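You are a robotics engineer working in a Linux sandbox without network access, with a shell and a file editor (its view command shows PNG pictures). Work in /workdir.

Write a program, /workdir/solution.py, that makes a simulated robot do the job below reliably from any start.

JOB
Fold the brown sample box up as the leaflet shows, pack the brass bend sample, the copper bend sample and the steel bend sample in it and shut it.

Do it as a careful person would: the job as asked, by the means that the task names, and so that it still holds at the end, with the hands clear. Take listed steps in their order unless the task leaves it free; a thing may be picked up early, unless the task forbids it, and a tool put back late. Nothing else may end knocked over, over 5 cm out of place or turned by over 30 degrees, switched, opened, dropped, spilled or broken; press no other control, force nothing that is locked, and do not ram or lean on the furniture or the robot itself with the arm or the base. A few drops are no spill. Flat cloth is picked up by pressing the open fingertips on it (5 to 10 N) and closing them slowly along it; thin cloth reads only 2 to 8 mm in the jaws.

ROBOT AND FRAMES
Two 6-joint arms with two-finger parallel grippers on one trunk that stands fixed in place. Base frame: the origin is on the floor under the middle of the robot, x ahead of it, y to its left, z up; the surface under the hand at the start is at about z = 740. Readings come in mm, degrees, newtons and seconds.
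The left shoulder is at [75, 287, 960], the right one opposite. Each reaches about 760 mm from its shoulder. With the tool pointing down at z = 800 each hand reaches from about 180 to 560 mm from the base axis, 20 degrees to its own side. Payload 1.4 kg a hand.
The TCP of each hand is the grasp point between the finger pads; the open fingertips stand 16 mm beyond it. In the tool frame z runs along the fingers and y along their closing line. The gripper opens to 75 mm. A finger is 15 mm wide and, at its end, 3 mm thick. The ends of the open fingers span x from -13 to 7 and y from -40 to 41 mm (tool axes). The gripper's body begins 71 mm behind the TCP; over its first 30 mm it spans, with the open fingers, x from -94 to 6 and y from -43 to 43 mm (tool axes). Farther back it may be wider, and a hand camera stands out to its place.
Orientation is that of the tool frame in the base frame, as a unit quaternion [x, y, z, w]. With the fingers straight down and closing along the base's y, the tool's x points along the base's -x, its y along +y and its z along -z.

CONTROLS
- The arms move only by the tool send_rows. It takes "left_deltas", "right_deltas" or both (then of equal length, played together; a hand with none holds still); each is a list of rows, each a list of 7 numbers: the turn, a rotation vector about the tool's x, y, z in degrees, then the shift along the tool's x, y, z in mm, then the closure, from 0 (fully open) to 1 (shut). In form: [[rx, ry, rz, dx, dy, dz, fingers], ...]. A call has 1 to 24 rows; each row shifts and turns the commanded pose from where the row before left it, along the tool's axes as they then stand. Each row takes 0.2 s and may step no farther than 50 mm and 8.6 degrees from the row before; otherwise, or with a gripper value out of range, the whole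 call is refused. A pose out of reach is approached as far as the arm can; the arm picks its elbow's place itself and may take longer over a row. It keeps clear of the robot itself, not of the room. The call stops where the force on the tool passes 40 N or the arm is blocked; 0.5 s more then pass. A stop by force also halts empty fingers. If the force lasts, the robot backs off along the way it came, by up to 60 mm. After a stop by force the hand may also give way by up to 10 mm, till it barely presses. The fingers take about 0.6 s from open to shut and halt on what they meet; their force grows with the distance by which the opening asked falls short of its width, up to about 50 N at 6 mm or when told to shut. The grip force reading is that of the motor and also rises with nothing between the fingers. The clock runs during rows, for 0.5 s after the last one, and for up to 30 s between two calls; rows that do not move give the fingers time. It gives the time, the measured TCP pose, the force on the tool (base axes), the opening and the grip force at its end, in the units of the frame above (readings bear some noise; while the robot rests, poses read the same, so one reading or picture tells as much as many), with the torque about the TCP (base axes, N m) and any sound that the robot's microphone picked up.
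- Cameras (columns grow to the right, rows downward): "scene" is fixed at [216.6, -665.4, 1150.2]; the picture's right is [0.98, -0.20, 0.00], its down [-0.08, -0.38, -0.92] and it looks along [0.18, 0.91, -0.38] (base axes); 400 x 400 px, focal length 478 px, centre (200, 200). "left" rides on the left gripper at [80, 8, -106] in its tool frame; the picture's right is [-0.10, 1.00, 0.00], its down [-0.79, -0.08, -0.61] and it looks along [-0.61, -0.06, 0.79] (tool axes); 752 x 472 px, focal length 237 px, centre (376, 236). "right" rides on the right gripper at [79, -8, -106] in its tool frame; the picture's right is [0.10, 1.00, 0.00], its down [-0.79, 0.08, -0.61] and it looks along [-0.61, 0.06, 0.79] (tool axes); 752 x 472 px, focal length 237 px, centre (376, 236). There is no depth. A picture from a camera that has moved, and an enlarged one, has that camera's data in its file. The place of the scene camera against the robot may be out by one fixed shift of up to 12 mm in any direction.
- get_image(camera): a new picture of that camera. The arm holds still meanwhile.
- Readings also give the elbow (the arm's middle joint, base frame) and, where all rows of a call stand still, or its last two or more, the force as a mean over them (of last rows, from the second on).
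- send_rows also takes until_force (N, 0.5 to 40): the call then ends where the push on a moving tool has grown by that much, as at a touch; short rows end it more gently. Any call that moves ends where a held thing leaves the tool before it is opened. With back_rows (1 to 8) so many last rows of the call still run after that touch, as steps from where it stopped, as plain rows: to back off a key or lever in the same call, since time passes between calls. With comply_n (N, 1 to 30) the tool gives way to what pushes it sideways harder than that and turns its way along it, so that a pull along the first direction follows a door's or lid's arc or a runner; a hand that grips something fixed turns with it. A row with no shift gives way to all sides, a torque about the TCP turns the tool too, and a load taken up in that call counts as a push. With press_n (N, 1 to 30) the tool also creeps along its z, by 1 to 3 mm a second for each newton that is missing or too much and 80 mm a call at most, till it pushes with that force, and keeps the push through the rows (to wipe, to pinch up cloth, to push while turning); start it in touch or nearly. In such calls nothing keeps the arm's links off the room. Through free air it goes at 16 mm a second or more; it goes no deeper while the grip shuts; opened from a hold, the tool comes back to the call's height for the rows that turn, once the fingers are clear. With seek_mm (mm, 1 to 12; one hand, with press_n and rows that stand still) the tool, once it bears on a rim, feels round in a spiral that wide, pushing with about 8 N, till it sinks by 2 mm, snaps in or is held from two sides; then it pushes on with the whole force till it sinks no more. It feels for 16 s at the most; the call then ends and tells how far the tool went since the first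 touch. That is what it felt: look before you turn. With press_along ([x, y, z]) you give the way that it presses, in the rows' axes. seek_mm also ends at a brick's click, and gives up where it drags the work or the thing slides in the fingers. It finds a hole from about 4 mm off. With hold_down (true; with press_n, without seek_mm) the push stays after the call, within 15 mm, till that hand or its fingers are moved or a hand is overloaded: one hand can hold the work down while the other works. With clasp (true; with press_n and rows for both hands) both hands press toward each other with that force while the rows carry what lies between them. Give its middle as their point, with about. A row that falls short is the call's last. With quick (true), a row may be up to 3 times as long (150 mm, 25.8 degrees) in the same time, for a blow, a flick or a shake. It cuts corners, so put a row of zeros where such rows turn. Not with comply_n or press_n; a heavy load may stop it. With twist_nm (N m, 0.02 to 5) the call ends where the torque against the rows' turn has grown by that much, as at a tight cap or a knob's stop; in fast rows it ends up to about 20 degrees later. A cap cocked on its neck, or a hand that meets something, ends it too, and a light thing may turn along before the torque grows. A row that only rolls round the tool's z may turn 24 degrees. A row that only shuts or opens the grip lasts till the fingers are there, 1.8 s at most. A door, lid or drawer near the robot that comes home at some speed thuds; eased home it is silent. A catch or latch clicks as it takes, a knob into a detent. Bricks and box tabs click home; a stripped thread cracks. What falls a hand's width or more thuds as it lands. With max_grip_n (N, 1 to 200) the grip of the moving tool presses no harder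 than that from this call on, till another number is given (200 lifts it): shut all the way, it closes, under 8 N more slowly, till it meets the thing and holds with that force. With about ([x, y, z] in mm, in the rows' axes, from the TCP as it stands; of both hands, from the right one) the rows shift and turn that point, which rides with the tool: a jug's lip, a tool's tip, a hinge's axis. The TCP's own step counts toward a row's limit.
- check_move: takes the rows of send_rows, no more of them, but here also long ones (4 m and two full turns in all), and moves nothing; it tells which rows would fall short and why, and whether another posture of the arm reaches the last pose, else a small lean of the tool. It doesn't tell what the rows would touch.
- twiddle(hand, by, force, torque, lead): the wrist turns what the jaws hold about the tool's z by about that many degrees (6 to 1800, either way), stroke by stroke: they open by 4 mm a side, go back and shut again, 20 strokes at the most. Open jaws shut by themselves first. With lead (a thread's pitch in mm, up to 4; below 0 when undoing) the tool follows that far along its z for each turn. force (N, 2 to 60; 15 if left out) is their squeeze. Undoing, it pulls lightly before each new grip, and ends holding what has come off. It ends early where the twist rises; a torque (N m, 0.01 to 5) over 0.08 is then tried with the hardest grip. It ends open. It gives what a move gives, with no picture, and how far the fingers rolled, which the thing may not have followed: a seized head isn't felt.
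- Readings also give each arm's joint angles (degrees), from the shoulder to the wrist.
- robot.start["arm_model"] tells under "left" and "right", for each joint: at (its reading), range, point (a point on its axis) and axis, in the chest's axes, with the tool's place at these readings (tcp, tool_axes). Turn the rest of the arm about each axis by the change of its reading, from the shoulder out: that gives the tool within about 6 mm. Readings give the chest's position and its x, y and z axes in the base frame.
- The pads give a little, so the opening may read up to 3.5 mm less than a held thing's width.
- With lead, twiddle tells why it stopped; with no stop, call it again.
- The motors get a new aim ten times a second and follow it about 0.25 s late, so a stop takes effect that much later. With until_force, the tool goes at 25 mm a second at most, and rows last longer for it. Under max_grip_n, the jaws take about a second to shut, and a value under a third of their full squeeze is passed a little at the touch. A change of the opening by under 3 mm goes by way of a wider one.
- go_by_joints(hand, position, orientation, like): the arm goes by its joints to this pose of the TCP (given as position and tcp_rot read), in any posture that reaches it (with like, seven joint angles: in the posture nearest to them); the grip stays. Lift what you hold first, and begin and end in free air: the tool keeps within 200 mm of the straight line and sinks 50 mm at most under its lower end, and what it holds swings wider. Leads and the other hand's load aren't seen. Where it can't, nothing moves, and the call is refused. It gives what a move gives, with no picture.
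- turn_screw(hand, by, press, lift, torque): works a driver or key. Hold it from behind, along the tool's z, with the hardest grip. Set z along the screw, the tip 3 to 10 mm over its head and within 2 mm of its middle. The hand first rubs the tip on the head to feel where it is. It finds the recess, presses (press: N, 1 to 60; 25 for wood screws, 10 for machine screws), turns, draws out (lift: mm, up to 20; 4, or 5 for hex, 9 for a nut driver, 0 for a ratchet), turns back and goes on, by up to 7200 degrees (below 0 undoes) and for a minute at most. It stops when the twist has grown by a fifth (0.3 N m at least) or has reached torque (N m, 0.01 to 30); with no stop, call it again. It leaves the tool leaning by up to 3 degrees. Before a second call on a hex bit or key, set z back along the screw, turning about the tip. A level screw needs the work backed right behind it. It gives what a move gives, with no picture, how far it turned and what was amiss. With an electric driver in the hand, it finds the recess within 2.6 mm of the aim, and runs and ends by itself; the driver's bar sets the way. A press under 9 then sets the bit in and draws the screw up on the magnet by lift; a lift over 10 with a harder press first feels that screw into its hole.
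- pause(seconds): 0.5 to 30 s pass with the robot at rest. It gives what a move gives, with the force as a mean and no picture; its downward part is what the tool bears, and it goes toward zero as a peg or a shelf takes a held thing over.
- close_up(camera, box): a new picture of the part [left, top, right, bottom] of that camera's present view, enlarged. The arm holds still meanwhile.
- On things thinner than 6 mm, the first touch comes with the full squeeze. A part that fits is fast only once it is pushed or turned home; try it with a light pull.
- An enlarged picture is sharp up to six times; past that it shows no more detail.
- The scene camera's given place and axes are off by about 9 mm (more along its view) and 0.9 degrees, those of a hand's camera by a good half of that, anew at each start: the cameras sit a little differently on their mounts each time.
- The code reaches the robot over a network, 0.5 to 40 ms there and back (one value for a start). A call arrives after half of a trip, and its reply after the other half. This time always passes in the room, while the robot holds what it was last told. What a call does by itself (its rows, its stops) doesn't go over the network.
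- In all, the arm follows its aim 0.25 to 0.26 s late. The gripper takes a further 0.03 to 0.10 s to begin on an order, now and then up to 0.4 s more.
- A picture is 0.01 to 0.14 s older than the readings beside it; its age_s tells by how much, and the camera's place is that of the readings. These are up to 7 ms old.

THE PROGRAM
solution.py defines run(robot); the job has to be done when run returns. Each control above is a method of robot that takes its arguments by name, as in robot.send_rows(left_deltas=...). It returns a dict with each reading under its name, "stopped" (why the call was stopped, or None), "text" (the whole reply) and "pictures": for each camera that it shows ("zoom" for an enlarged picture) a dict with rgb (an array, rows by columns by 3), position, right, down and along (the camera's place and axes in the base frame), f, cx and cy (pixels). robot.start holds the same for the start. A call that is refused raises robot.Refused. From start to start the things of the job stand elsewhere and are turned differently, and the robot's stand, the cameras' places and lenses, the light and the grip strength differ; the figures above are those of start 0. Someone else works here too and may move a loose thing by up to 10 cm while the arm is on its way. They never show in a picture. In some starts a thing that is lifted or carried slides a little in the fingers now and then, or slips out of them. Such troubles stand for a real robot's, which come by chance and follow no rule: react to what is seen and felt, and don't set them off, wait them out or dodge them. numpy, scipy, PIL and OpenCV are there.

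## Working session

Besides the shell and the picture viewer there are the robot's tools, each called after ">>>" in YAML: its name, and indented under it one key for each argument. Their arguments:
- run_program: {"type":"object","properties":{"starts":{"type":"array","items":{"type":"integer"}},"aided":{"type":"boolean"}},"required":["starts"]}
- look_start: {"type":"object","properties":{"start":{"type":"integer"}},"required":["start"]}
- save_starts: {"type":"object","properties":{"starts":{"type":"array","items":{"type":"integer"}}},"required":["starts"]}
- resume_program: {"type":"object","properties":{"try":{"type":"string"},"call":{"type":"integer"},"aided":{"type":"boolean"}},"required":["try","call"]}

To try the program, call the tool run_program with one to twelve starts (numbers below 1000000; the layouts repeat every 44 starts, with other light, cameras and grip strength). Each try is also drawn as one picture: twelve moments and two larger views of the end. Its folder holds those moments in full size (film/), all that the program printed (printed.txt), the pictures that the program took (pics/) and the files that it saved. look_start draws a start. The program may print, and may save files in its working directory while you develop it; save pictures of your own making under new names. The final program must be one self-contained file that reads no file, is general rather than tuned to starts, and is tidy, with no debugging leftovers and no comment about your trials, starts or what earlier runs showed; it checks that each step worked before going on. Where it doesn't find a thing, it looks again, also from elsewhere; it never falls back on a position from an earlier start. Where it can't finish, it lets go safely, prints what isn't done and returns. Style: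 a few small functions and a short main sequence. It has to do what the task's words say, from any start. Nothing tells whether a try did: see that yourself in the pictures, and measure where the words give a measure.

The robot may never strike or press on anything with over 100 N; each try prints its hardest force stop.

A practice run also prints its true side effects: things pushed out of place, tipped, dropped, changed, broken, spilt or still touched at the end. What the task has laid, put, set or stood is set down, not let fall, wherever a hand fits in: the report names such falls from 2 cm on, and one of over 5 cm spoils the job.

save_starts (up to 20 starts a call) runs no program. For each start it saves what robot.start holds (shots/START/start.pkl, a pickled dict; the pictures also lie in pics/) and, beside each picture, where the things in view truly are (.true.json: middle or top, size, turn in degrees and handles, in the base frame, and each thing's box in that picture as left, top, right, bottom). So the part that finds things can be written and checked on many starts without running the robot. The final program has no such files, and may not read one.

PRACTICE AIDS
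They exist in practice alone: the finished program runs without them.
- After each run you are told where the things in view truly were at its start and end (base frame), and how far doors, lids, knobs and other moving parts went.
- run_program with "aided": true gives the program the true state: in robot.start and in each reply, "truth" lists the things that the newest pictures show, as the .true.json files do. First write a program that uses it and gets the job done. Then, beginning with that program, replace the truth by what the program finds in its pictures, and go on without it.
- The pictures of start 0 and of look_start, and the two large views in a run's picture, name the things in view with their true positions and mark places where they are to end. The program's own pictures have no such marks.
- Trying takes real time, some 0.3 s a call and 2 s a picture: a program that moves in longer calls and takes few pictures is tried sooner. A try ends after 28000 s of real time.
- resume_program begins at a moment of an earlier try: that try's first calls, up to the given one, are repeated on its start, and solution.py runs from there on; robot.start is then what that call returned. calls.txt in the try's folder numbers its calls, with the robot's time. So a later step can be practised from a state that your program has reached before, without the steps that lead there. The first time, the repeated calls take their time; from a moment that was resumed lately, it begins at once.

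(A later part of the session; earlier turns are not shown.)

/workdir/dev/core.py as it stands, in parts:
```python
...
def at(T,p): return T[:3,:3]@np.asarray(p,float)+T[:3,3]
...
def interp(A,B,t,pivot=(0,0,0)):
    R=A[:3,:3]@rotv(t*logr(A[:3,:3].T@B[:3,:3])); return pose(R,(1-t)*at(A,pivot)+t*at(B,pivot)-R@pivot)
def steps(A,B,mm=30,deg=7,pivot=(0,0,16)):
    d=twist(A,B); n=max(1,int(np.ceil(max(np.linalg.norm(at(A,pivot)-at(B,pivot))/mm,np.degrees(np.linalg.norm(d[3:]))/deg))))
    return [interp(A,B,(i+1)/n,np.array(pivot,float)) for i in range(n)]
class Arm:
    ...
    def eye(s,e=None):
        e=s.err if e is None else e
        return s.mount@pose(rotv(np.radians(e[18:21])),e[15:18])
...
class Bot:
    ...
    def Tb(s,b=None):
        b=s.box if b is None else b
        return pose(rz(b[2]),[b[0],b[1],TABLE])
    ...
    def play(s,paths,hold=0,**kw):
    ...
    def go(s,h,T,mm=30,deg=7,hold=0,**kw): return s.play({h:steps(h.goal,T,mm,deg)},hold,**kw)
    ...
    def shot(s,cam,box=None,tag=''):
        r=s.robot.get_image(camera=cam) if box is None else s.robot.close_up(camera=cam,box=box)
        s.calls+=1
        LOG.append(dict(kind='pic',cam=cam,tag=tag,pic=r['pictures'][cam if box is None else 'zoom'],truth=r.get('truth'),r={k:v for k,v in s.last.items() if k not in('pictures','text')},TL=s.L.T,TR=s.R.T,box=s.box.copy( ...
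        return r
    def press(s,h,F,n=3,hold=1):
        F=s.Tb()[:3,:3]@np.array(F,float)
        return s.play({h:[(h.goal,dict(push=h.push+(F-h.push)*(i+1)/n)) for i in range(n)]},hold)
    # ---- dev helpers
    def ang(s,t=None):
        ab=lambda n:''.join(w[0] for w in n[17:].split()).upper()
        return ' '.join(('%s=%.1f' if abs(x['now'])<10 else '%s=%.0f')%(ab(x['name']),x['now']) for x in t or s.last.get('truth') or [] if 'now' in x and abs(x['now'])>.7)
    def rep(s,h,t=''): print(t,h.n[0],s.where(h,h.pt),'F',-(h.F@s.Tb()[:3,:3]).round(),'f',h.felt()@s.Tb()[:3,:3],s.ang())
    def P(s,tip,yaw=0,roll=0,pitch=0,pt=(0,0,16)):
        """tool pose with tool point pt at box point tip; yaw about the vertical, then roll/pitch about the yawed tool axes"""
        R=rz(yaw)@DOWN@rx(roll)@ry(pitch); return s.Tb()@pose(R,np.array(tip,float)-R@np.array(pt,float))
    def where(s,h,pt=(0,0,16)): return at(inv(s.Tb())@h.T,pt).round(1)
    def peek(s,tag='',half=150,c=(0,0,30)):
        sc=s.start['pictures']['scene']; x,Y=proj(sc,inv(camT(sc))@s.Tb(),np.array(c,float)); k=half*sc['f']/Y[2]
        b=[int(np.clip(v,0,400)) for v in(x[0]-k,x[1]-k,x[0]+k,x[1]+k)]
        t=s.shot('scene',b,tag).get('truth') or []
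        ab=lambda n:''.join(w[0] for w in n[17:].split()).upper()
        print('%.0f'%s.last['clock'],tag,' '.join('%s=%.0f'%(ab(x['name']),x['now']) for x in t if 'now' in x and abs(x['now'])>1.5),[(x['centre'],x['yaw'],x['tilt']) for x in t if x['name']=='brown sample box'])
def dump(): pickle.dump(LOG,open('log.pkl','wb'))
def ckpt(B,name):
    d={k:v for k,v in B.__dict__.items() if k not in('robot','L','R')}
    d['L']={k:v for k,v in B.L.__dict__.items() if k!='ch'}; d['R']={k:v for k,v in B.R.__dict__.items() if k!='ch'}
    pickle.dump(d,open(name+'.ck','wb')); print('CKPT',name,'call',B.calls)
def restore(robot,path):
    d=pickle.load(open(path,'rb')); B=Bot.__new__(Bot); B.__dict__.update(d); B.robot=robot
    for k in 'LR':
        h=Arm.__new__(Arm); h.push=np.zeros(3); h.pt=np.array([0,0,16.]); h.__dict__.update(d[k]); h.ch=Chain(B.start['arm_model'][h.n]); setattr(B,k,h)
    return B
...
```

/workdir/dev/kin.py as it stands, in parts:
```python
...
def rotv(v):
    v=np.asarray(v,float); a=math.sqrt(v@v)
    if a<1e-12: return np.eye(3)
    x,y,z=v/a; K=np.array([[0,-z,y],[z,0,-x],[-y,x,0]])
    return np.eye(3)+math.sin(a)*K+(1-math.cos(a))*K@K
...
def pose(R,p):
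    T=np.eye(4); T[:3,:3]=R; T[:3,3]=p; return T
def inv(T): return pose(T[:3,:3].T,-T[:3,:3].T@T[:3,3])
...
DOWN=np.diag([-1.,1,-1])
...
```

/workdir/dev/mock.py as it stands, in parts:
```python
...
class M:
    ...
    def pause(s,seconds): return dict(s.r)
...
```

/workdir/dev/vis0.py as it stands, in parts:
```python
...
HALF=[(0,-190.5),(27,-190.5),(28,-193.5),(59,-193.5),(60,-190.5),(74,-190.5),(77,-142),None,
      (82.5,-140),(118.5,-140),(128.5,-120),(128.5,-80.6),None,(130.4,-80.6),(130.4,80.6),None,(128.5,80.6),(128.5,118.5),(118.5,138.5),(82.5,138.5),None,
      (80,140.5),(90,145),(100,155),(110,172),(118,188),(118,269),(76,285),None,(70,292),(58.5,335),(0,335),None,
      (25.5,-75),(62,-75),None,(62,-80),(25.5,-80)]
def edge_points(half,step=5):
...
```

>>> resume_program:
  try: "018_start18"
  call: 73
  aided: true

```text
start 18: the program ran to its end; ended at 116 s after 83 calls; force stops 0; side effects: sample box front is still touched; picture: runs/022_start18/film.png
truly, at the start (base frame, mm): brown sample box middle [521.0, 148.0, 741.0], turned 11.0 degrees; brass bend sample middle [419.0, -74.0, 749.0], turned 178.0 degrees; brown sample box inside top [521.0, 150.0, 743.0], turned 11.0 degrees; copper bend sample middle [507.0, -75.0, 751.0], turned 147.0 degrees; steel bend sample middle [727.0, -99.0, 749.0], turned 60.0 degrees; brown sample box left back ear middle [398.0, 235.0, 741.0], turned to 0.0 degrees (shut 90.0, open 0.0); brown sample box left side middle [419.0, 128.0, 741.0], turned to 0.0 degrees (shut 90.0, open 0.0); brown sample box left lid wing middle [387.0, 344.0, 741.0], turned to 0.0 degrees (shut 90.0, open 0.0); brown sample box back wall middle [500.0, 256.0, 741.0], turned to 0.0 degrees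 (shut 90.0, open 0.0); brown sample box left front ear middle [440.0, 20.0, 741.0], turned to -0.0 degrees (shut 90.0, open 0.0); brown sample box lid middle [480.0, 359.0, 741.0], turned to 0.0 degrees (shut 90.0, open 0.0); brown sample box front wall middle [543.0, 41.0, 742.0], turned to 0.0 degrees (shut 90.0, open 0.0); brown sample box wall top middle [548.0, 12.0, 742.0], turned to -0.0 degrees (shut 90.0, open 0.0); brown sample box right back ear middle [603.0, 276.0, 741.0], turned to 0.0 degrees (shut 90.0, open 0.0); brown sample box right side middle [624.0, 169.0, 742.0], turned to -0.0 degrees (shut 90.0, open 0.0); brown sample box inner wall middle [554.0, -15.0, 741.0], turned to -0.0 degrees (shut 90.0, open 0.0)
truly, at the end (base frame, mm): brown sample box middle [425.0, 166.0, 742.0], turned 3.0 degrees; brown sample box inside top [424.0, 168.0, 743.0], turned 3.0 degrees; copper bend sample middle [490.0, -76.0, 749.0], turned 169.0 degrees; steel bend sample middle [727.0, -99.0, 749.0], turned 60.0 degrees; brown sample box front wall middle [430.0, 57.0, 741.0], turned to 0.0 degrees (shut 90.0, open 0.0); brown sample box left side middle [320.0, 161.0, 742.0], turned to -0.0 degrees (shut 90.0, open 0.0); brown sample box wall top middle [431.0, 28.0, 741.0], turned to 0.1 degrees (shut 90.0, open 0.0); brown sample box inner wall middle [433.0, 0.0, 742.0], turned to -0.0 degrees (shut 90.0, open 0.0); brown sample box left back ear middle [315.0, 270.0, 742.0], turned to 0.1 degrees (shut 90.0, open 0.0); brown sample box left front ear middle [326.0, 51.0, 742.0], turned to 1.0 degrees (shut 90.0, open 0.0); brown sample box right front ear middle [534.0, 62.0, 742.0], turned to 1.2 degrees (shut 90.0, open 0.0); brown sample box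 back wall middle [419.0, 276.0, 742.0], turned to -0.2 degrees (shut 90.0, open 0.0); brown sample box right side middle [529.0, 172.0, 742.0], turned to 0.2 degrees (shut 90.0, open 0.0); brown sample box left lid wing middle [320.0, 379.0, 742.0], turned to 0.0 degrees (shut 90.0, open 0.0); brown sample box lid middle [414.0, 380.0, 742.0], turned to 0.1 degrees (shut 90.0, open 0.0); brown sample box right back ear middle [524.0, 281.0, 742.0], turned to 0.1 degrees (shut 90.0, open 0.0)
truly, parts that move: brown sample box left back ear turns from 90 (shut) to 0 (open) degrees: 0 at the start, 0 to 0.2 on the way, 0.1 at the end; brown sample box left side turns from 90 (shut) to 0 (open) degrees: 0 at the start, -0.3 to 3 on the way, -0 at the end; brown sample box left lid wing turns from 90 (shut) to 0 (open) degrees: 0 at the start, 0 to 0 on the way, 0 at the end; brown sample box back wall turns from 90 (shut) to 0 (open) degrees: 0 at the start, -1.5 to 0 on the way, -0.2 at the end; brown sample box left front ear turns from 90 (shut) to 0 (open) degrees: -0 at the start, -0 to 1 on the way, 1 at the end; brown sample box lid turns from 90 (shut) to 0 (open) degrees: 0 at the start, -0.6 to 0.2 on the way, 0.1 at the end; brown sample box front wall turns from 90 (shut) to 0 (open) degrees: 0 at the start, 0 to 1.2 on the way, 0 at the end; brown sample box wall top turns from 90 (shut) to 0 (open) degrees: -0 at the start, -0 to 0.1 on the way, 0.1 at the end
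IK fail right 25 [ 39.  81.  20.  66.  63. -23.] [ 26. -73.  39.]
IK fail right 15 [ 38.  79.  25.  65.  60. -18.] [ 27. -75.  38.]
IK fail right 21 [ 37.  79.  25.  66.  58. -14.] [ 29. -77.  38.]
IK fail right 26 [36. 80. 25. 66. 56. -9.] [ 30. -79.  37.]
IK fail right 29 [35. 81. 25. 67. 53. -4.] [ 31. -81.  37.]
IK fail right 31 [33. 82. 25. 67. 51.  0.] [ 32. -83.  36.]
IK fail right 33 [32. 82. 25. 67. 49.  5.] [ 34. -85.  35.]
IK fail right 32 [32. 83. 25. 67. 49.  5.] [ 34. -85.  30.]
IK fail right 32 [32. 83. 25. 66. 49.  5.] [ 34. -85.  25.]
IK fail right 32 [32. 84. 25. 65. 49.  5.] [ 34. -85.  20.]
IK fail right 32 [32. 85. 25. 65. 49.  5.] [ 34. -85.  15.]
IK fail right 32 [32. 85. 25. 65. 49.  5.] [ 34. -85.  15.]
IK fail right 32 [32. 85. 25. 65. 49.  5.] [ 34. -85.  15.]
IK fail right 32 [32. 85. 25. 65. 49.  5.] [ 34. -85.  15.]
hold r [ -8.7 -88.8  -4. ] F [ -5.  -1. -20.] f [ -3.1  -1.2 -19.6] 
CKPT hold call 83
4 l [-127.6   31.4   -0.4] F [ 6. -2. -2.] f [ 3.6 -0.1  0.7] 
45 l [-125.4   35.4    2.4] F [2. 4. 2.] f [4.3 1.6 0.3] LS=0.8 BW=-0.9
60 l [-120.9   49.7    3.8] F [1. 4. 2.] f [ 4.1  1.1 -2.1] LS=0.9 BW=-1.0
75 l [-117.5   63.6    5.6] F [0. 2. 1.] f [ 3.7  1.4 -1.3] LS=0.9 BW=-0.9
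45 l [-118.6   53.5   -0.5] F [ 4. -4. -0.] f [ 1.2 -1.4  2.8] 
30 l [-119.8   41.    -1. ] F [ 5. -3. -1.] f [ 1.4 -1.9  1.8] 
12 l [-121.7   26.6    2.8] F [ 4. -1. -1.] f [ 3.  -0.   0.6] 
45 l [-120.5   33.1    5.2] F [1. 3. 3.] f [3.5 1.5 0. ] LS=1.8 BW=-1.0
60 l [-119.    46.     6.5] F [1. 3. 3.] f [ 3.5  1.9 -0.4] FW=1.0 LS=2.4 LFE=0.8 RFE=0.9 BW=-1.2
75 l [-116.4   61.3    6.6] F [0. 3. 1.] f [2.9 2.1 0.8] FW=1.0 LS=1.9 LFE=0.9 RFE=1.0 BW=-1.2
45 l [-117.7   52.1    2.7] F [ 4. -4. -1.] f [ 1.3 -2.   0.9] LFE=0.9 RFE=1.0
30 l [-119.4   37.6    1.8] F [ 3. -4. -1.] f [ 1.7 -2.1  0. ] LFE=0.9 RFE=1.0
25 l [-121.2   25.4    3.2] F [3. 0. 0.] f [2.8 0.1 1.9] LFE=0.9 RFE=1.0
45 l [-119.1   33.7    4.8] F [2. 2. 3.] f [ 4.1  0.7 -1.9] FW=0.9 LS=2.5 LFE=0.9 RFE=1.0 BW=-1.2
60 l [-117.4   49.3    5.8] F [1. 4. 3.] f [ 4.6  0.1 -3.2] FW=1.2 LS=3.0 LFE=1.0 RFE=1.2 BW=-1.5
75 l [-115.8   63.2    5.4] F [1. 3. 3.] f [2.5 1.7 1.2] FW=1.2 LS=2.2 LFE=1.0 RFE=1.2 BW=-1.4
45 l [-118.5   50.4    1.7] F [ 3. -4. -2.] f [ 1.5 -1.9  0.6] LFE=1.0 RFE=1.2
30 l [-120.1   36.5    1.8] F [ 3. -4. -1.] f [ 4.3 -3.2 -6.5] LFE=1.0 RFE=1.2
116   [([425.0, 166.0, 742.0], 3.0, 0)]
```

```bash
cd /workdir
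cat > dev/e9.py <<'E'
def run(robot):
    np.set_printoptions(precision=1,suppress=True,linewidth=200)
    B=restore(robot,'/workdir/runs/019_start18/up.ck'); L,R=B.L,B.R; P,N,_=edge_points(HALF); up=lambda T,z:pose(np.eye(3),[0,0,z])@T
    tr=lambda:[(x['centre'],x['yaw'],x['tilt']) for x in B.last['truth'] if x['name']=='brown sample box'][0]
    try:
        T=interp(L.T,L.goal,.5); B.play({L:[(T@pose(np.eye(3),[0,-37*g,6*g]),dict(grip=g)) for g in np.linspace(0,1,14)]},2); B.rep(L,'shut'); B.peek('shut',90,(-80,40,30)); print(L.gap)
        B.press(R,(0,0,0)); B.go(R,up(R.goal,40)); B.go(R,pose(DOWN,[330,-200,900])); ckpt(B,'shut')
        L.pt=np.array([0,0,16.]); p=at(L.T,L.pt); T0=L.T; ax=T0[:3,0]*[1,1,0]; ax/=np.linalg.norm(ax); c=p+T0[:3,2]*26; c[2]=741.5
        def G(a):
            Rr=rotv(ax*np.radians(a-50))@T0[:3,:3]; return pose(Rr,c-Rr@[0,0,42])
        B.go(L,G(50),mm=5); B.press(L,(0,0,-5)); B.rep(L,'pr')
        for a in(60,70,80,90):
            B.go(L,G(a),deg=3,hold=1); B.rep(L,a); print(B.last['left_wrist_torque'],tr())
        B.peek('up',90,(-80,40,30)); ckpt(B,'up'); B.press(L,(0,0,0))
        B.play({L:[(L.goal,dict(grip=g)) for g in np.linspace(1,0,8)]},2); B.rep(L,'open'); B.go(L,up(L.goal,60),mm=10,hold=1); B.rep(L,'off'); robot.pause(seconds=10); B.calls+=1; B.peek('later')
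    except RuntimeError as e: print(e)
    finally: dump()
E
sh dev/mk e9
```

```text
(no output)
```

>>> resume_program:
  try: "019_start18"
  call: 100
  aided: true

```text
start 18: the program ran to its end; ended at 110 s after 30 calls; force stops 0; side effects: none; picture: runs/023_start18/film.png
truly, at the start (base frame, mm): brown sample box middle [521.0, 148.0, 741.0], turned 11.0 degrees; brass bend sample middle [419.0, -74.0, 749.0], turned 178.0 degrees; brown sample box inside top [521.0, 150.0, 743.0], turned 11.0 degrees; copper bend sample middle [507.0, -75.0, 751.0], turned 147.0 degrees; steel bend sample middle [727.0, -99.0, 749.0], turned 60.0 degrees; brown sample box left back ear middle [398.0, 235.0, 741.0], turned to 0.0 degrees (shut 90.0, open 0.0); brown sample box left side middle [419.0, 128.0, 741.0], turned to 0.0 degrees (shut 90.0, open 0.0); brown sample box left lid wing middle [387.0, 344.0, 741.0], turned to 0.0 degrees (shut 90.0, open 0.0); brown sample box back wall middle [500.0, 256.0, 741.0], turned to 0.0 degrees (shut 90.0, open 0.0); brown sample box left front ear middle [440.0, 20.0, 741.0], turned to -0.0 degrees (shut 90.0, open 0.0); brown sample box lid middle [480.0, 359.0, 741.0], turned to 0.0 degrees (shut 90.0, open 0.0); brown sample box front wall middle [543.0, 41.0, 742.0], turned to 0.0 degrees (shut 90.0, open 0.0); brown sample box wall top middle [548.0, 12.0, 742.0], turned to -0.0 degrees (shut 90.0, open 0.0); brown sample box right back ear middle [603.0, 276.0, 741.0], turned to 0.0 degrees (shut 90.0, open 0.0); brown sample box right side middle [624.0, 169.0, 742.0], turned to -0.0 degrees (shut 90.0, open 0.0); brown sample box inner wall middle [554.0, -15.0, 741.0], turned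 to -0.0 degrees (shut 90.0, open 0.0)
truly, at the end (base frame, mm): brown sample box middle [436.0, 172.0, 741.0], turned -4.0 degrees; brass bend sample middle [419.0, -74.0, 749.0], turned 178.0 degrees; brown sample box inside top [436.0, 174.0, 743.0], turned -4.0 degrees; copper bend sample middle [490.0, -76.0, 749.0], turned 169.0 degrees; steel bend sample middle [727.0, -99.0, 749.0], turned 60.0 degrees; brown sample box left back ear middle [340.0, 288.0, 742.0], turned to 0.1 degrees (shut 90.0, open 0.0); brown sample box left side middle [332.0, 179.0, 741.0], turned to -0.0 degrees (shut 90.0, open 0.0); brown sample box back wall middle [444.0, 281.0, 742.0], turned to 0.7 degrees (shut 90.0, open 0.0); brown sample box left lid wing middle [357.0, 395.0, 742.0], turned to 0.0 degrees (shut 90.0, open 0.0); brown sample box left front ear middle [324.0, 69.0, 742.0], turned to 1.3 degrees (shut 90.0, open 0.0); brown sample box lid middle [451.0, 386.0, 742.0], turned to -0.8 degrees (shut 90.0, open 0.0); brown sample box front wall middle [429.0, 62.0, 742.0], turned to 0.9 degrees (shut 90.0, open 0.0); brown sample box right back ear middle [548.0, 274.0, 742.0], turned to 0.1 degrees (shut 90.0, open 0.0); brown sample box right side middle [541.0, 165.0, 742.0], turned to 0.2 degrees (shut 90.0, open 0.0); brown sample box wall top middle [427.0, 33.0, 742.0], turned to -0.0 degrees (shut 90.0, open 0.0); brown sample box inner wall middle [425.0, 5.0, 743.0], turned to -0.0 degrees (shut 90.0, open 0.0)
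truly, parts that move: brown sample box left back ear turns from 90 (shut) to 0 (open) degrees: 0 at the start, 0 to 0.2 on the way, 0.1 at the end; brown sample box left side turns from 90 (shut) to 0 (open) degrees: 0 at the start, -0.2 to 14.6 on the way, -0 at the end; brown sample box left lid wing turns from 90 (shut) to 0 (open) degrees: 0 at the start, 0 to 0 on the way, 0 at the end; brown sample box back wall turns from 90 (shut) to 0 (open) degrees: 0 at the start, -1.8 to 0.7 on the way, 0.7 at the end; brown sample box left front ear turns from 90 (shut) to 0 (open) degrees: -0 at the start, -0 to 4 on the way, 1.3 at the end; brown sample box lid turns from 90 (shut) to 0 (open) degrees: 0 at the start, -0.9 to 0.1 on the way, -0.8 at the end; brown sample box front wall turns from 90 (shut) to 0 (open) degrees: 0 at the start, 0 to 5.2 on the way, 0.9 at the end; brown sample box wall top turns from 90 (shut) to 0 (open) degrees: -0 at the start, -0 to -0 on the way, -0 at the end
shut l [-119.1   89.    10.3] F [-0. -1. -2.] f [ 0.2  0.2 -0.2] FW=0.9 RFE=1.3 LFE=1.3
78 shut  [([437.0, 172.0, 741.0], -4.0, 0)]
0.0
CKPT shut call 109
pr l [-87.7  96.1  15.5] F [-1. -0. -0.] f [ 0.5  0.2 -3. ] LFE=1.3 L=-0.8 FW=0.9
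60 l [-87.9  94.2  14.1] F [1. 0. 2.] f [ 0.3  0.4 -1.2] LFE=1.3 L=-0.8 FW=0.9
[-0.04, -0.1, 0.05] ([436.0, 172.0, 741.0], -4.0, 0)
70 l [-83.5  92.7  16.6] F [ 2. -2. -0.] f [ 0.9  0.9 -3.1] LFE=1.3 L=-0.8 FW=0.9
[-0.02, -0.04, 0.05] ([436.0, 172.0, 741.0], -4.0, 0)
80 l [-76.   91.6  18.7] F [ 2. -1. -1.] f [-0.3  0.2  0.4] LFE=1.3 L=-0.8 FW=0.9
[-0.01, -0.05, 0.0] ([436.0, 172.0, 741.0], -4.0, 0)
90 l [-66.8  89.3  18.4] F [ 3. -1. -1.] f [-0.2  0.   1.6] LFE=1.3 L=-0.8 FW=0.9
[0.04, -0.08, 0.02] ([436.0, 172.0, 741.0], -4.0, 0)
92 up  [([436.0, 172.0, 741.0], -4.0, 0)]
CKPT up call 122
open l [-64.3  89.   21.8] F [ 1. -0.  0.] f [0.3 0.1 3.6] LFE=1.3 L=-0.8 FW=0.9
off l [-62.2  88.2  83.2] F [-0.  1.  3.] f [-0.1  0.1  4.3] LFE=1.3 L=-0.8 FW=0.9
99 later  [([436.0, 172.0, 741.0], -4.0, 0)]
```

```bash
cd /workdir; cat > dev/e7.py <<'E'
def run(robot):
    np.set_printoptions(precision=1,suppress=True,linewidth=200)
    B=restore(robot,'/workdir/runs/016_start13/pushed.ck'); L,R=B.L,B.R; P,N,_=edge_points(HALF)
    A=lambda n:[x['now'] for x in B.last['truth'] if x['name'].endswith(n)][0]
    H=lambda:(A('front wall')*106+A('wall top')*55+A('inner wall')*49)*.01745
    try:
        for roll,inw in((-3,2),(-3,5),(-12,2),(-20,2),(-40,2),(-40,5)):
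            sp=lambda v,z:B.P((0,v,z),0,roll,0,R.pt)
            B.press(R,(0,0,0)); B.go(R,sp(-200,25)); B.go(R,sp(-180,14),hold=1); B.go(R,sp(-180,3),mm=4); B.press(R,(0,0,-4)); B.press(R,(0,0,0)); B.go(R,sp(-180,14))
            B.go(R,sp(-200,12),hold=1); B.go(R,sp(-200,0),mm=4); B.press(R,(0,0,-3))
            B.go(R,sp(-190,0),mm=3); B.press(R,(0,inw,-2)); w0=B.where(R,R.pt); out=['%.1f'%H()]
            for f in np.arange(2,30,1.5):
                B.press(R,(0,inw,f),2,0); w=B.where(R,R.pt); out.append('%.1f/%.1f'%(w[2],H()))
                if w[2]-H()>6 or H()>15: break
            print(roll,inw,w0,' '.join(out),w)
            if H()>15: ckpt(B,'up'); break
        B.peek('up',110,(0,-120,20))
    except RuntimeError as e: print(e)
    finally: dump()
E
sh dev/mk e7
```

```text
(no output)
```

>>> resume_program:
  try: "016_start13"
  call: 104
  aided: true

```text
start 13: the program ran to its end; ended at 157 s after 83 calls; force stops 0; side effects: sample box is still touched; sample box inner is still touched; picture: runs/024_start13/film.png
truly, at the start (base frame, mm): brown sample box middle [410.0, 108.0, 742.0], turned -9.0 degrees; brass bend sample middle [328.0, -221.0, 749.0], turned 119.0 degrees; brown sample box inside top [411.0, 110.0, 743.0], turned -9.0 degrees; copper bend sample middle [410.0, -242.0, 749.0], turned 131.0 degrees; steel bend sample middle [470.0, -155.0, 749.0], turned -16.0 degrees; brown sample box left front ear middle [289.0, 16.0, 742.0], turned to 0.0 degrees (shut 90.0, open 0.0); brown sample box left side middle [307.0, 125.0, 742.0], turned to -0.0 degrees (shut 90.0, open 0.0); brown sample box front wall middle [393.0, 0.0, 742.0], turned to 0.0 degrees (shut 90.0, open 0.0); brown sample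 box wall top middle [388.0, -29.0, 742.0], turned to 0.0 degrees (shut 90.0, open 0.0); brown sample box inner wall middle [383.0, -57.0, 742.0], turned to 0.0 degrees (shut 90.0, open 0.0); brown sample box left back ear middle [325.0, 233.0, 742.0], turned to -0.0 degrees (shut 90.0, open 0.0); brown sample box back wall middle [428.0, 216.0, 742.0], turned to -0.1 degrees (shut 90.0, open 0.0); brown sample box right front ear middle [496.0, -17.0, 742.0], turned to 0.0 degrees (shut 90.0, open 0.0); brown sample box right side middle [514.0, 91.0, 742.0], turned to -0.0 degrees (shut 90.0, open 0.0); brown sample box left lid wing middle [353.0, 338.0, 741.0], turned to 0.0 degrees (shut 90.0, open 0.0); brown sample box right back ear middle [531.0, 199.0, 742.0], turned to -0.0 degrees (shut 90.0, open 0.0)
truly, at the end (base frame, mm): brown sample box middle [404.0, 51.0, 741.0], turned -9.0 degrees; brass bend sample middle [328.0, -221.0, 749.0], turned 119.0 degrees; brown sample box inside top [405.0, 53.0, 743.0], turned -9.0 degrees; copper bend sample middle [410.0, -242.0, 749.0], turned 131.0 degrees; steel bend sample middle [472.0, -156.0, 749.0], turned -15.0 degrees; brown sample box inner wall middle [379.0, -113.0, 754.0], turned to 3.2 degrees (shut 90.0, open 0.0); brown sample box wall top middle [383.0, -85.0, 747.0], turned to 3.8 degrees (shut 90.0, open 0.0); brown sample box front wall middle [388.0, -57.0, 744.0], turned to 6.0 degrees (shut 90.0, open 0.0); brown sample box back wall middle [421.0, 160.0, 741.0], turned to 0.0 degrees (shut 90.0, open 0.0); brown sample box left side middle [301.0, 67.0, 742.0], turned to 0.3 degrees (shut 90.0, open 0.0); brown sample box right side middle [508.0, 35.0, 742.0], turned to 0.2 degrees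 (shut 90.0, open 0.0); brown sample box right front ear middle [491.0, -73.0, 742.0], turned to 0.1 degrees (shut 90.0, open 0.0); brown sample box left front ear middle [284.0, -42.0, 742.0], turned to 0.1 degrees (shut 90.0, open 0.0); brown sample box left back ear middle [318.0, 175.0, 742.0], turned to 0.1 degrees (shut 90.0, open 0.0); brown sample box right back ear middle [524.0, 143.0, 742.0], turned to 0.3 degrees (shut 90.0, open 0.0); brown sample box lid middle [437.0, 263.0, 741.0], turned to -0.0 degrees (shut 90.0, open 0.0)
truly, parts that move: brown sample box left front ear turns from 90 (shut) to 0 (open) degrees: 0 at the start, 0 to 0.2 on the way, 0.1 at the end; brown sample box left side turns from 90 (shut) to 0 (open) degrees: -0 at the start, -0 to 0.3 on the way, 0.3 at the end; brown sample box front wall turns from 90 (shut) to 0 (open) degrees: 0 at the start, 0 to 6 on the way, 6 at the end; brown sample box wall top turns from 90 (shut) to 0 (open) degrees: 0 at the start, 0 to 3.8 on the way, 3.8 at the end; brown sample box inner wall turns from 90 (shut) to 0 (open) degrees: 0 at the start, -0.1 to 3.2 on the way, 3.2 at the end; brown sample box left back ear turns from 90 (shut) to 0 (open) degrees: -0 at the start, -0 to 0.1 on the way, 0.1 at the end; brown sample box back wall turns from 90 (shut) to 0 (open) degrees: -0.1 at the start, -0.1 to 0 on the way, 0 at the end; brown sample box right front ear turns from 90 (shut) to 0 (open) degrees: 0 at the start, 0 to 0.1 on the way, 0.1 at the end
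-3 2 [   1.8 -189.6   -0.7] 0.0 1.2/1.3 1.5/1.3 2.7/2.5 3.2/3.0 4.1/3.0 7.1/2.0 11.1/2.0 [   3.8 -181.9   11.1]
-3 5 [   1.2 -188.3   -1.2] -0.1 -0.1/0.5 0.1/0.5 1.4/1.4 2.3/2.3 4.4/4.4 4.8/4.6 6.5/6.4 10.4/10.0 13.2/12.6 17.9/17.5 [   1.8 -186.7   17.9]
CKPT up call 186
157 up IW=3 WT=4 FW=6 [([404.0, 51.0, 741.0], -9.0, 0)]
```

```bash
cd /workdir
cat > dev/e7.py <<'E'
def run(robot):
    np.set_printoptions(precision=1,suppress=True,linewidth=200)
    B=restore(robot,'/workdir/runs/024_start13/up.ck'); L,R=B.L,B.R; P,N,_=edge_points(HALF)
    A=lambda n:[x['now'] for x in B.last['truth'] if x['name'].endswith(n)][0]
    def edge():
        a=np.radians(np.cumsum([A('front wall'),A('wall top'),A('inner wall')])); l=np.array([51,7,48.5])
        return np.array([0,-84.2-l@np.cos(a),1.5+l@np.sin(a)]),np.degrees(a[2])
    try:
        T=R.push[2]-5; t=np.array([0,0,1.])
        for i in range(22):
            e,a=edge(); w=B.where(R,R.pt); c=np.array([0,-84.2,1.5])-e; c/=np.linalg.norm(c); t=np.array([0,-c[2],c[1]])
            n=np.array([0,np.cos(np.radians(a)),-np.sin(np.radians(a))])
            G=B.P((0,*(w+t*9)[1:]),0,a*.8-3,0,R.pt); F=B.Tb()[:3,:3]@(c*6+t*min(5,1+A('front wall')*.17))
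            S=steps(R.goal,G,3,3); B.play({R:[(s,dict(push=R.push+(F-R.push)*(k+1)/len(S))) for k,s in enumerate(S)]},1); B.rep(R,str((B.where(R,R.pt)-edge()[0])[1:]))
            if np.linalg.norm(B.where(R,R.pt)-edge()[0])>12 or A('front wall')>50: break
        B.peek('up',110,(0,-120,20)); ckpt(B,'up')
    except RuntimeError as e: print(e)
    finally: dump()
E
sh dev/mk e7
```

```text
(no output)
```

>>> resume_program:
  try: "024_start13"
  call: 186
  aided: true

```text
start 13: the program ran to its end; ended at 159 s after 3 calls; force stops 0; side effects: sample box is still touched; picture: runs/025_start13/film.png
truly, at the start (base frame, mm): brown sample box middle [410.0, 108.0, 742.0], turned -9.0 degrees; brass bend sample middle [328.0, -221.0, 749.0], turned 119.0 degrees; brown sample box inside top [411.0, 110.0, 743.0], turned -9.0 degrees; copper bend sample middle [410.0, -242.0, 749.0], turned 131.0 degrees; steel bend sample middle [470.0, -155.0, 749.0], turned -16.0 degrees; brown sample box left front ear middle [289.0, 16.0, 742.0], turned to 0.0 degrees (shut 90.0, open 0.0); brown sample box left side middle [307.0, 125.0, 742.0], turned to -0.0 degrees (shut 90.0, open 0.0); brown sample box front wall middle [393.0, 0.0, 742.0], turned to 0.0 degrees (shut 90.0, open 0.0); brown sample box wall top middle [388.0, -29.0, 742.0], turned to 0.0 degrees (shut 90.0, open 0.0); brown sample box inner wall middle [383.0, -57.0, 742.0], turned to 0.0 degrees (shut 90.0, open 0.0); brown sample box left back ear middle [325.0, 233.0, 742.0], turned to -0.0 degrees (shut 90.0, open 0.0); brown sample box back wall middle [428.0, 216.0, 742.0], turned to -0.1 degrees (shut 90.0, open 0.0); brown sample box right front ear middle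 [496.0, -17.0, 742.0], turned to 0.0 degrees (shut 90.0, open 0.0); brown sample box right side middle [514.0, 91.0, 742.0], turned to -0.0 degrees (shut 90.0, open 0.0); brown sample box left lid wing middle [353.0, 338.0, 741.0], turned to 0.0 degrees (shut 90.0, open 0.0); brown sample box right back ear middle [531.0, 199.0, 742.0], turned to -0.0 degrees (shut 90.0, open 0.0)
truly, at the end (base frame, mm): brown sample box middle [404.0, 51.0, 741.0], turned -9.0 degrees; brass bend sample middle [328.0, -221.0, 749.0], turned 119.0 degrees; brown sample box inside top [405.0, 53.0, 743.0], turned -9.0 degrees; copper bend sample middle [410.0, -242.0, 749.0], turned 131.0 degrees; steel bend sample middle [472.0, -156.0, 749.0], turned -15.0 degrees; brown sample box wall top middle [383.0, -86.0, 742.0], turned to 0.0 degrees (shut 90.0, open 0.0); brown sample box front wall middle [388.0, -57.0, 742.0], turned to 0.0 degrees (shut 90.0, open 0.0); brown sample box inner wall middle [379.0, -114.0, 742.0], turned to 0.0 degrees (shut 90.0, open 0.0); brown sample box back wall middle [421.0, 160.0, 741.0], turned to 0.0 degrees (shut 90.0, open 0.0); brown sample box left side middle [301.0, 67.0, 742.0], turned to 0.3 degrees (shut 90.0, open 0.0); brown sample box right side middle [508.0, 35.0, 742.0], turned to 0.2 degrees (shut 90.0, open 0.0); brown sample box right front ear middle [491.0, -73.0, 742.0], turned to 0.1 degrees (shut 90.0, open 0.0); brown sample box left front ear middle [284.0, -42.0, 742.0], turned to 0.1 degrees (shut 90.0, open 0.0); brown sample box left back ear middle [318.0, 175.0, 742.0], turned to 0.1 degrees (shut 90.0, open 0.0); brown sample box right back ear middle [524.0, 143.0, 742.0], turned to 0.3 degrees (shut 90.0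, open 0.0); brown sample box lid middle [437.0, 263.0, 741.0], turned to -0.0 degrees (shut 90.0, open 0.0)
truly, parts that move: brown sample box left front ear turns from 90 (shut) to 0 (open) degrees: 0 at the start, 0 to 0.2 on the way, 0.1 at the end; brown sample box left side turns from 90 (shut) to 0 (open) degrees: -0 at the start, -0 to 0.3 on the way, 0.3 at the end; brown sample box front wall turns from 90 (shut) to 0 (open) degrees: 0 at the start, 0 to 6 on the way, 0 at the end; brown sample box wall top turns from 90 (shut) to 0 (open) degrees: 0 at the start, 0 to 3.8 on the way, 0 at the end; brown sample box inner wall turns from 90 (shut) to 0 (open) degrees: 0 at the start, -0.1 to 3.2 on the way, 0 at the end; brown sample box left back ear turns from 90 (shut) to 0 (open) degrees: -0 at the start, -0 to 0.1 on the way, 0.1 at the end; brown sample box back wall turns from 90 (shut) to 0 (open) degrees: -0.1 at the start, -0.1 to 0 on the way, 0 at the end; brown sample box right front ear turns from 90 (shut) to 0 (open) degrees: 0 at the start, 0 to 0.1 on the way, 0.1 at the end
[29.1 40.2] r [   8.1 -161.6   41.7] F [ 3.  8. -5.] f [ 0.   2.5 -4.8] 
159 up  [([404.0, 51.0, 741.0], -9.0, 0)]
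CKPT up call 189
```

```bash
cd /workdir; cat > dev/e7.py <<'E'
def run(robot):
    np.set_printoptions(precision=1,suppress=True,linewidth=200)
    B=restore(robot,'/workdir/runs/016_start13/pushed.ck'); L,R=B.L,B.R; P,N,_=edge_points(HALF)
    A=lambda n:[x['now'] for x in B.last['truth'] if x['name'].endswith(n)][0]
    def edge(x):
        a=np.radians(np.cumsum(x)); l=np.array([51,7,48.5])
        return np.array([0,-84.2-l@np.cos(a)-1.5*np.sin(a[2]),1.5+l@np.sin(a)-1.5*np.cos(a[2])]),np.degrees(a[2])
    now=lambda:edge([A('front wall'),A('wall top'),A('inner wall')])
    try:
        sp=lambda v,z:B.P((0,v,z),0,-3,0,R.pt); Nn=7
        B.press(R,(0,0,0)); B.go(R,sp(-200,12),hold=1); B.go(R,sp(-200,0),mm=4); B.press(R,(0,0,-3))
        B.go(R,sp(-190,0),mm=3); B.press(R,(0,Nn,-3)); B.press(R,(0,Nn,0)); ckpt(B,'edge')
        for a0 in range(0,48,4):
            path=[]
            for a in a0+np.arange(1,7)*4/6:
                m=min(a,20); e,t=edge([a,.62*m,.53*m]); c=np.array([0,-84.2,1.5])-e; c/=np.linalg.norm(c)
                path.append((B.P(e,0,t-3,0,R.pt),dict(push=B.Tb()[:3,:3]@(c*Nn+np.array([0,-c[2],c[1]])*(.3+.18*m)))))
            B.play({R:path},0); z=(inv(B.Tb())@R.T)[:3,2]; B.rep(R,'%d %s %.0f'%(a,(B.where(R,R.pt)-now()[0])[1:],np.degrees(np.arctan2(-z[1],-z[2]))-now()[1]))
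            if np.linalg.norm(B.where(R,R.pt)-now()[0])>12: break
        B.peek('up',110,(0,-120,20)); ckpt(B,'up')
    except RuntimeError as e: print(e)
    finally: dump()
E
sh dev/mk e7
```

```text
(no output)
```

>>> resume_program:
  try: "016_start13"
  call: 104
  aided: true

```text
start 13: the program ran to its end; ended at 126 s after 21 calls; force stops 0; side effects: sample box is still touched; picture: runs/026_start13/film.png
truly, at the start (base frame, mm): brown sample box middle [410.0, 108.0, 742.0], turned -9.0 degrees; brass bend sample middle [328.0, -221.0, 749.0], turned 119.0 degrees; brown sample box inside top [411.0, 110.0, 743.0], turned -9.0 degrees; copper bend sample middle [410.0, -242.0, 749.0], turned 131.0 degrees; steel bend sample middle [470.0, -155.0, 749.0], turned -16.0 degrees; brown sample box left front ear middle [289.0, 16.0, 742.0], turned to 0.0 degrees (shut 90.0, open 0.0); brown sample box left side middle [307.0, 125.0, 742.0], turned to -0.0 degrees (shut 90.0, open 0.0); brown sample box front wall middle [393.0, 0.0, 742.0], turned to 0.0 degrees (shut 90.0, open 0.0); brown sample box wall top middle [388.0, -29.0, 742.0], turned to 0.0 degrees (shut 90.0, open 0.0); brown sample box inner wall middle [383.0, -57.0, 742.0], turned to 0.0 degrees (shut 90.0, open 0.0); brown sample box left back ear middle [325.0, 233.0, 742.0], turned to -0.0 degrees (shut 90.0, open 0.0); brown sample box back wall middle [428.0, 216.0, 742.0], turned to -0.1 degrees (shut 90.0, open 0.0); brown sample box right front ear middle [496.0, -17.0, 742.0], turned to 0.0 degrees (shut 90.0, open 0.0); brown sample box right side middle [514.0, 91.0, 742.0], turned to -0.0 degrees (shut 90.0, open 0.0); brown sample box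 left lid wing middle [353.0, 338.0, 741.0], turned to 0.0 degrees (shut 90.0, open 0.0); brown sample box right back ear middle [531.0, 199.0, 742.0], turned to -0.0 degrees (shut 90.0, open 0.0)
truly, at the end (base frame, mm): brown sample box middle [404.0, 51.0, 741.0], turned -9.0 degrees; brass bend sample middle [328.0, -221.0, 749.0], turned 119.0 degrees; brown sample box inside top [405.0, 53.0, 743.0], turned -9.0 degrees; copper bend sample middle [410.0, -242.0, 749.0], turned 131.0 degrees; steel bend sample middle [472.0, -156.0, 749.0], turned -15.0 degrees; brown sample box wall top middle [384.0, -86.0, 742.0], turned to 0.0 degrees (shut 90.0, open 0.0); brown sample box front wall middle [388.0, -57.0, 742.0], turned to 0.1 degrees (shut 90.0, open 0.0); brown sample box inner wall middle [379.0, -114.0, 742.0], turned to 0.2 degrees (shut 90.0, open 0.0); brown sample box right front ear middle [491.0, -73.0, 742.0], turned to 0.1 degrees (shut 90.0, open 0.0); brown sample box back wall middle [421.0, 160.0, 741.0], turned to 0.0 degrees (shut 90.0, open 0.0); brown sample box left side middle [301.0, 67.0, 742.0], turned to 0.3 degrees (shut 90.0, open 0.0); brown sample box right side middle [508.0, 36.0, 742.0], turned to 0.2 degrees (shut 90.0, open 0.0); brown sample box left front ear middle [285.0, -42.0, 742.0], turned to 0.1 degrees (shut 90.0, open 0.0); brown sample box left back ear middle [318.0, 175.0, 742.0], turned to 0.1 degrees (shut 90.0, open 0.0); brown sample box right back ear middle [524.0, 144.0, 742.0], turned to 0.3 degrees (shut 90.0, open 0.0); brown sample box lid middle [437.0, 263.0, 741.0], turned to -0.0 degrees (shut 90.0, open 0.0)
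truly, parts that move: brown sample box left front ear turns from 90 (shut) to 0 (open) degrees: 0 at the start, 0 to 0.2 on the way, 0.1 at the end; brown sample box left side turns from 90 (shut) to 0 (open) degrees: -0 at the start, -0 to 0.3 on the way, 0.3 at the end; brown sample box front wall turns from 90 (shut) to 0 (open) degrees: 0 at the start, 0 to 7.7 on the way, 0.1 at the end; brown sample box wall top turns from 90 (shut) to 0 (open) degrees: 0 at the start, 0 to 6.6 on the way, 0 at the end; brown sample box inner wall turns from 90 (shut) to 0 (open) degrees: 0 at the start, 0 to 5.9 on the way, 0.2 at the end; brown sample box left back ear turns from 90 (shut) to 0 (open) degrees: -0 at the start, -0 to 0.1 on the way, 0.1 at the end; brown sample box back wall turns from 90 (shut) to 0 (open) degrees: -0.1 at the start, -0.1 to 0 on the way, 0 at the end; brown sample box right front ear turns from 90 (shut) to 0 (open) degrees: 0 at the start, 0 to 0.1 on the way, 0.1 at the end
CKPT edge call 118
4 [ 3.9 -0.4] -6 r [   1.6 -186.1   12.7] F [ 3. 10. -1.] f [0.4 6.3 3.1] IW=2.5 WT=2.9 FW=4.4
8 [ 4.1 -0.4] -8 r [   1.3 -183.5   24.8] F [ 3.  9. -1.] f [0.7 6.9 4.5] IW=5.8 WT=6.5 FW=7.7
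12 [25.4 22.1] 9 r [   9.7 -165.3   22.5] F [ 2.  5. -0.] f [ 1.7  8.2 37.3] 
126 up  [([404.0, 51.0, 741.0], -9.0, 0)]
CKPT up call 125
```

```bash
cd /workdir
cat > dev/e7.py <<'E'
def run(robot):
    np.set_printoptions(precision=1,suppress=True,linewidth=200)
    B=restore(robot,'/workdir/runs/026_start13/edge.ck'); L,R=B.L,B.R; P,N,_=edge_points(HALF)
    try:
        sp=lambda v,z,roll=-3:B.P((0,v,z),0,roll,0,R.pt)
        B.press(R,(0,4,0)); B.go(R,sp(-190,5),mm=1.5); B.rep(R,'lift'); B.press(R,(0,0,0),6); B.go(R,sp(-200,6),mm=3);  B.rep(R,'off')
        B.go(R,sp(-202,10,-40),hold=1); B.go(R,sp(-200,1.5,-40),mm=3); B.press(R,(0,0,-3)); B.rep(R,'down')
        for v in(-190,-180,-170):
            B.go(R,sp(v,1.5,-40),mm=3); B.rep(R,v)
        B.peek('in',60,(0,-170,20)); ckpt(B,'in')
    except RuntimeError as e: print(e)
    finally: dump()
E
sh dev/mk e7
```

```text
(no output)
```

>>> resume_program:
  try: "026_start13"
  call: 118
  aided: true

```text
start 13: the program ran to its end; ended at 135 s after 21 calls; force stops 0; side effects: sample box is still touched; sample box inner is still touched; picture: runs/027_start13/film.png
truly, at the start (base frame, mm): brown sample box middle [410.0, 108.0, 742.0], turned -9.0 degrees; brass bend sample middle [328.0, -221.0, 749.0], turned 119.0 degrees; brown sample box inside top [411.0, 110.0, 743.0], turned -9.0 degrees; copper bend sample middle [410.0, -242.0, 749.0], turned 131.0 degrees; steel bend sample middle [470.0, -155.0, 749.0], turned -16.0 degrees; brown sample box left front ear middle [289.0, 16.0, 742.0], turned to 0.0 degrees (shut 90.0, open 0.0); brown sample box left side middle [307.0, 125.0, 742.0], turned to -0.0 degrees (shut 90.0, open 0.0); brown sample box front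 wall middle [393.0, 0.0, 742.0], turned to 0.0 degrees (shut 90.0, open 0.0); brown sample box wall top middle [388.0, -29.0, 742.0], turned to 0.0 degrees (shut 90.0, open 0.0); brown sample box inner wall middle [383.0, -57.0, 742.0], turned to 0.0 degrees (shut 90.0, open 0.0); brown sample box left back ear middle [325.0, 233.0, 742.0], turned to -0.0 degrees (shut 90.0, open 0.0); brown sample box back wall middle [428.0, 216.0, 742.0], turned to -0.1 degrees (shut 90.0, open 0.0); brown sample box right front ear middle [496.0, -17.0, 742.0], turned to 0.0 degrees (shut 90.0, open 0.0); brown sample box right side middle [514.0, 91.0, 742.0], turned to -0.0 degrees (shut 90.0, open 0.0); brown sample box left lid wing middle [353.0, 338.0, 741.0], turned to 0.0 degrees (shut 90.0, open 0.0); brown sample box right back ear middle [531.0, 199.0, 742.0], turned to -0.0 degrees (shut 90.0, open 0.0)
truly, at the end (base frame, mm): brown sample box middle [404.0, 51.0, 741.0], turned -9.0 degrees; brass bend sample middle [328.0, -221.0, 749.0], turned 119.0 degrees; brown sample box inside top [405.0, 53.0, 743.0], turned -9.0 degrees; copper bend sample middle [410.0, -242.0, 749.0], turned 131.0 degrees; steel bend sample middle [472.0, -156.0, 749.0], turned -15.0 degrees; brown sample box inner wall middle [379.0, -114.0, 743.0], turned to 0.4 degrees (shut 90.0, open 0.0); brown sample box wall top middle [383.0, -86.0, 742.0], turned to 0.7 degrees (shut 90.0, open 0.0); brown sample box front wall middle [388.0, -57.0, 742.0], turned to 0.7 degrees (shut 90.0, open 0.0); brown sample box back wall middle [421.0, 160.0, 741.0], turned to 0.0 degrees (shut 90.0, open 0.0); brown sample box left side middle [301.0, 67.0, 742.0], turned to 0.3 degrees (shut 90.0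, open 0.0); brown sample box right side middle [508.0, 35.0, 742.0], turned to 0.2 degrees (shut 90.0, open 0.0); brown sample box right front ear middle [491.0, -73.0, 742.0], turned to 0.1 degrees (shut 90.0, open 0.0); brown sample box left front ear middle [284.0, -42.0, 742.0], turned to 0.1 degrees (shut 90.0, open 0.0); brown sample box left back ear middle [318.0, 175.0, 742.0], turned to 0.1 degrees (shut 90.0, open 0.0); brown sample box right back ear middle [524.0, 143.0, 742.0], turned to 0.3 degrees (shut 90.0, open 0.0); brown sample box lid middle [437.0, 263.0, 741.0], turned to -0.0 degrees (shut 90.0, open 0.0)
truly, parts that move: brown sample box left front ear turns from 90 (shut) to 0 (open) degrees: 0 at the start, 0 to 0.2 on the way, 0.1 at the end; brown sample box left side turns from 90 (shut) to 0 (open) degrees: -0 at the start, -0 to 0.3 on the way, 0.3 at the end; brown sample box front wall turns from 90 (shut) to 0 (open) degrees: 0 at the start, 0 to 1.9 on the way, 0.7 at the end; brown sample box wall top turns from 90 (shut) to 0 (open) degrees: 0 at the start, 0 to 0.7 on the way, 0.7 at the end; brown sample box inner wall turns from 90 (shut) to 0 (open) degrees: 0 at the start, 0 to 0.4 on the way, 0.4 at the end; brown sample box left back ear turns from 90 (shut) to 0 (open) degrees: -0 at the start, -0 to 0.1 on the way, 0.1 at the end; brown sample box back wall turns from 90 (shut) to 0 (open) degrees: -0.1 at the start, -0.1 to 0 on the way, 0 at the end; brown sample box right front ear turns from 90 (shut) to 0 (open) degrees: 0 at the start, 0 to 0.1 on the way, 0.1 at the end
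lift r [   2.3 -188.7    4. ] F [0. 3. 2.] f [0.1 3.5 1.7] FW=1.9
off r [   0.5 -200.9    5.4] F [-2. -3.  1.] f [ 0.3 -0.1  1.5] 
down r [  -0.8 -203.7   -1.9] F [ 0.  1. -4.] f [-0.1 -0.2 -1.9] 
-190 r [  -1.8 -201.    -1.6] F [ 4.  5. -6.] f [ 0.   3.9 -6.4] 
-180 r [  -0.8 -198.5   -1.8] F [ 3.  6. -8.] f [ 0.   6.9 -8.7] 
-170 r [   2.  -190.8   -1.9] F [  1.  10. -11.] f [-0.2  7.7 -9.2] 
135 in  [([404.0, 51.0, 741.0], -9.0, 0)]
CKPT in call 139
```

```bash
cd /workdir; python3 - <<'E'
s=open('dev/core.py').read()
s=s.replace("    # ---- dev helpers","""    def move(s,h,T,F,mm=3,deg=3,hold=0,n=2):
        S=steps(h.goal,T,mm,deg,h.pt)
        if len(S)<n: S=[interp(h.goal,T,(i+1)/n,h.pt) for i in range(n)]
        F=s.Tb()[:3,:3]@np.array(F,float); F0=h.push
        return s.play({h:[(x,dict(push=F0+(F-F0)*(k+1)/len(S))) for k,x in enumerate(S)]},hold)
    # ---- dev helpers""")
open('dev/core.py','w').write(s)
E
cat > dev/e7.py <<'E'
def run(robot):
    np.set_printoptions(precision=1,suppress=True,linewidth=200)
    B=restore(robot,'/workdir/runs/027_start13/in.ck'); L,R=B.L,B.R; P,N,_=edge_points(HALF)
    try:
        sp=lambda v,z,roll=-3:B.P((0,v,z),0,roll,0,R.pt)
        B.move(R,sp(-189,0,-40),(0,4,-1),hold=1); B.rep(R,'a')
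        B.move(R,sp(-187,3,-42),(0,3,0),hold=1); B.rep(R,'b')
        B.move(R,sp(-183,5,-58),(0,3,0),hold=1); B.rep(R,'c')
        B.move(R,sp(-165,6,-58),(0,2,1),hold=1); B.rep(R,'d')
        B.peek('in',60,(0,-170,20)); ckpt(B,'in')
        for a in(15,25,35,45,60):
            r=78; B.move(R,sp(-84-r*np.cos(np.radians(a)),r*np.sin(np.radians(a))-8,-58+max(0,a-35)),(0,4*np.sin(np.radians(a)),3*np.cos(np.radians(a))),mm=4,hold=1); B.rep(R,a)
        B.peek('up',110,(0,-120,20)); ckpt(B,'up')
        B.move(R,sp(-175,15,-50),(0,0,0),mm=6); B.move(R,sp(-215,15,-50),(0,0,0),mm=10,hold=1); B.rep(R,'off'); robot.pause(seconds=10); B.calls+=1; B.peek('later',110,(0,-120,20))
    except RuntimeError as e: print(e)
    finally: dump()
E
sh dev/mk e7
```

```text
(no output)
```

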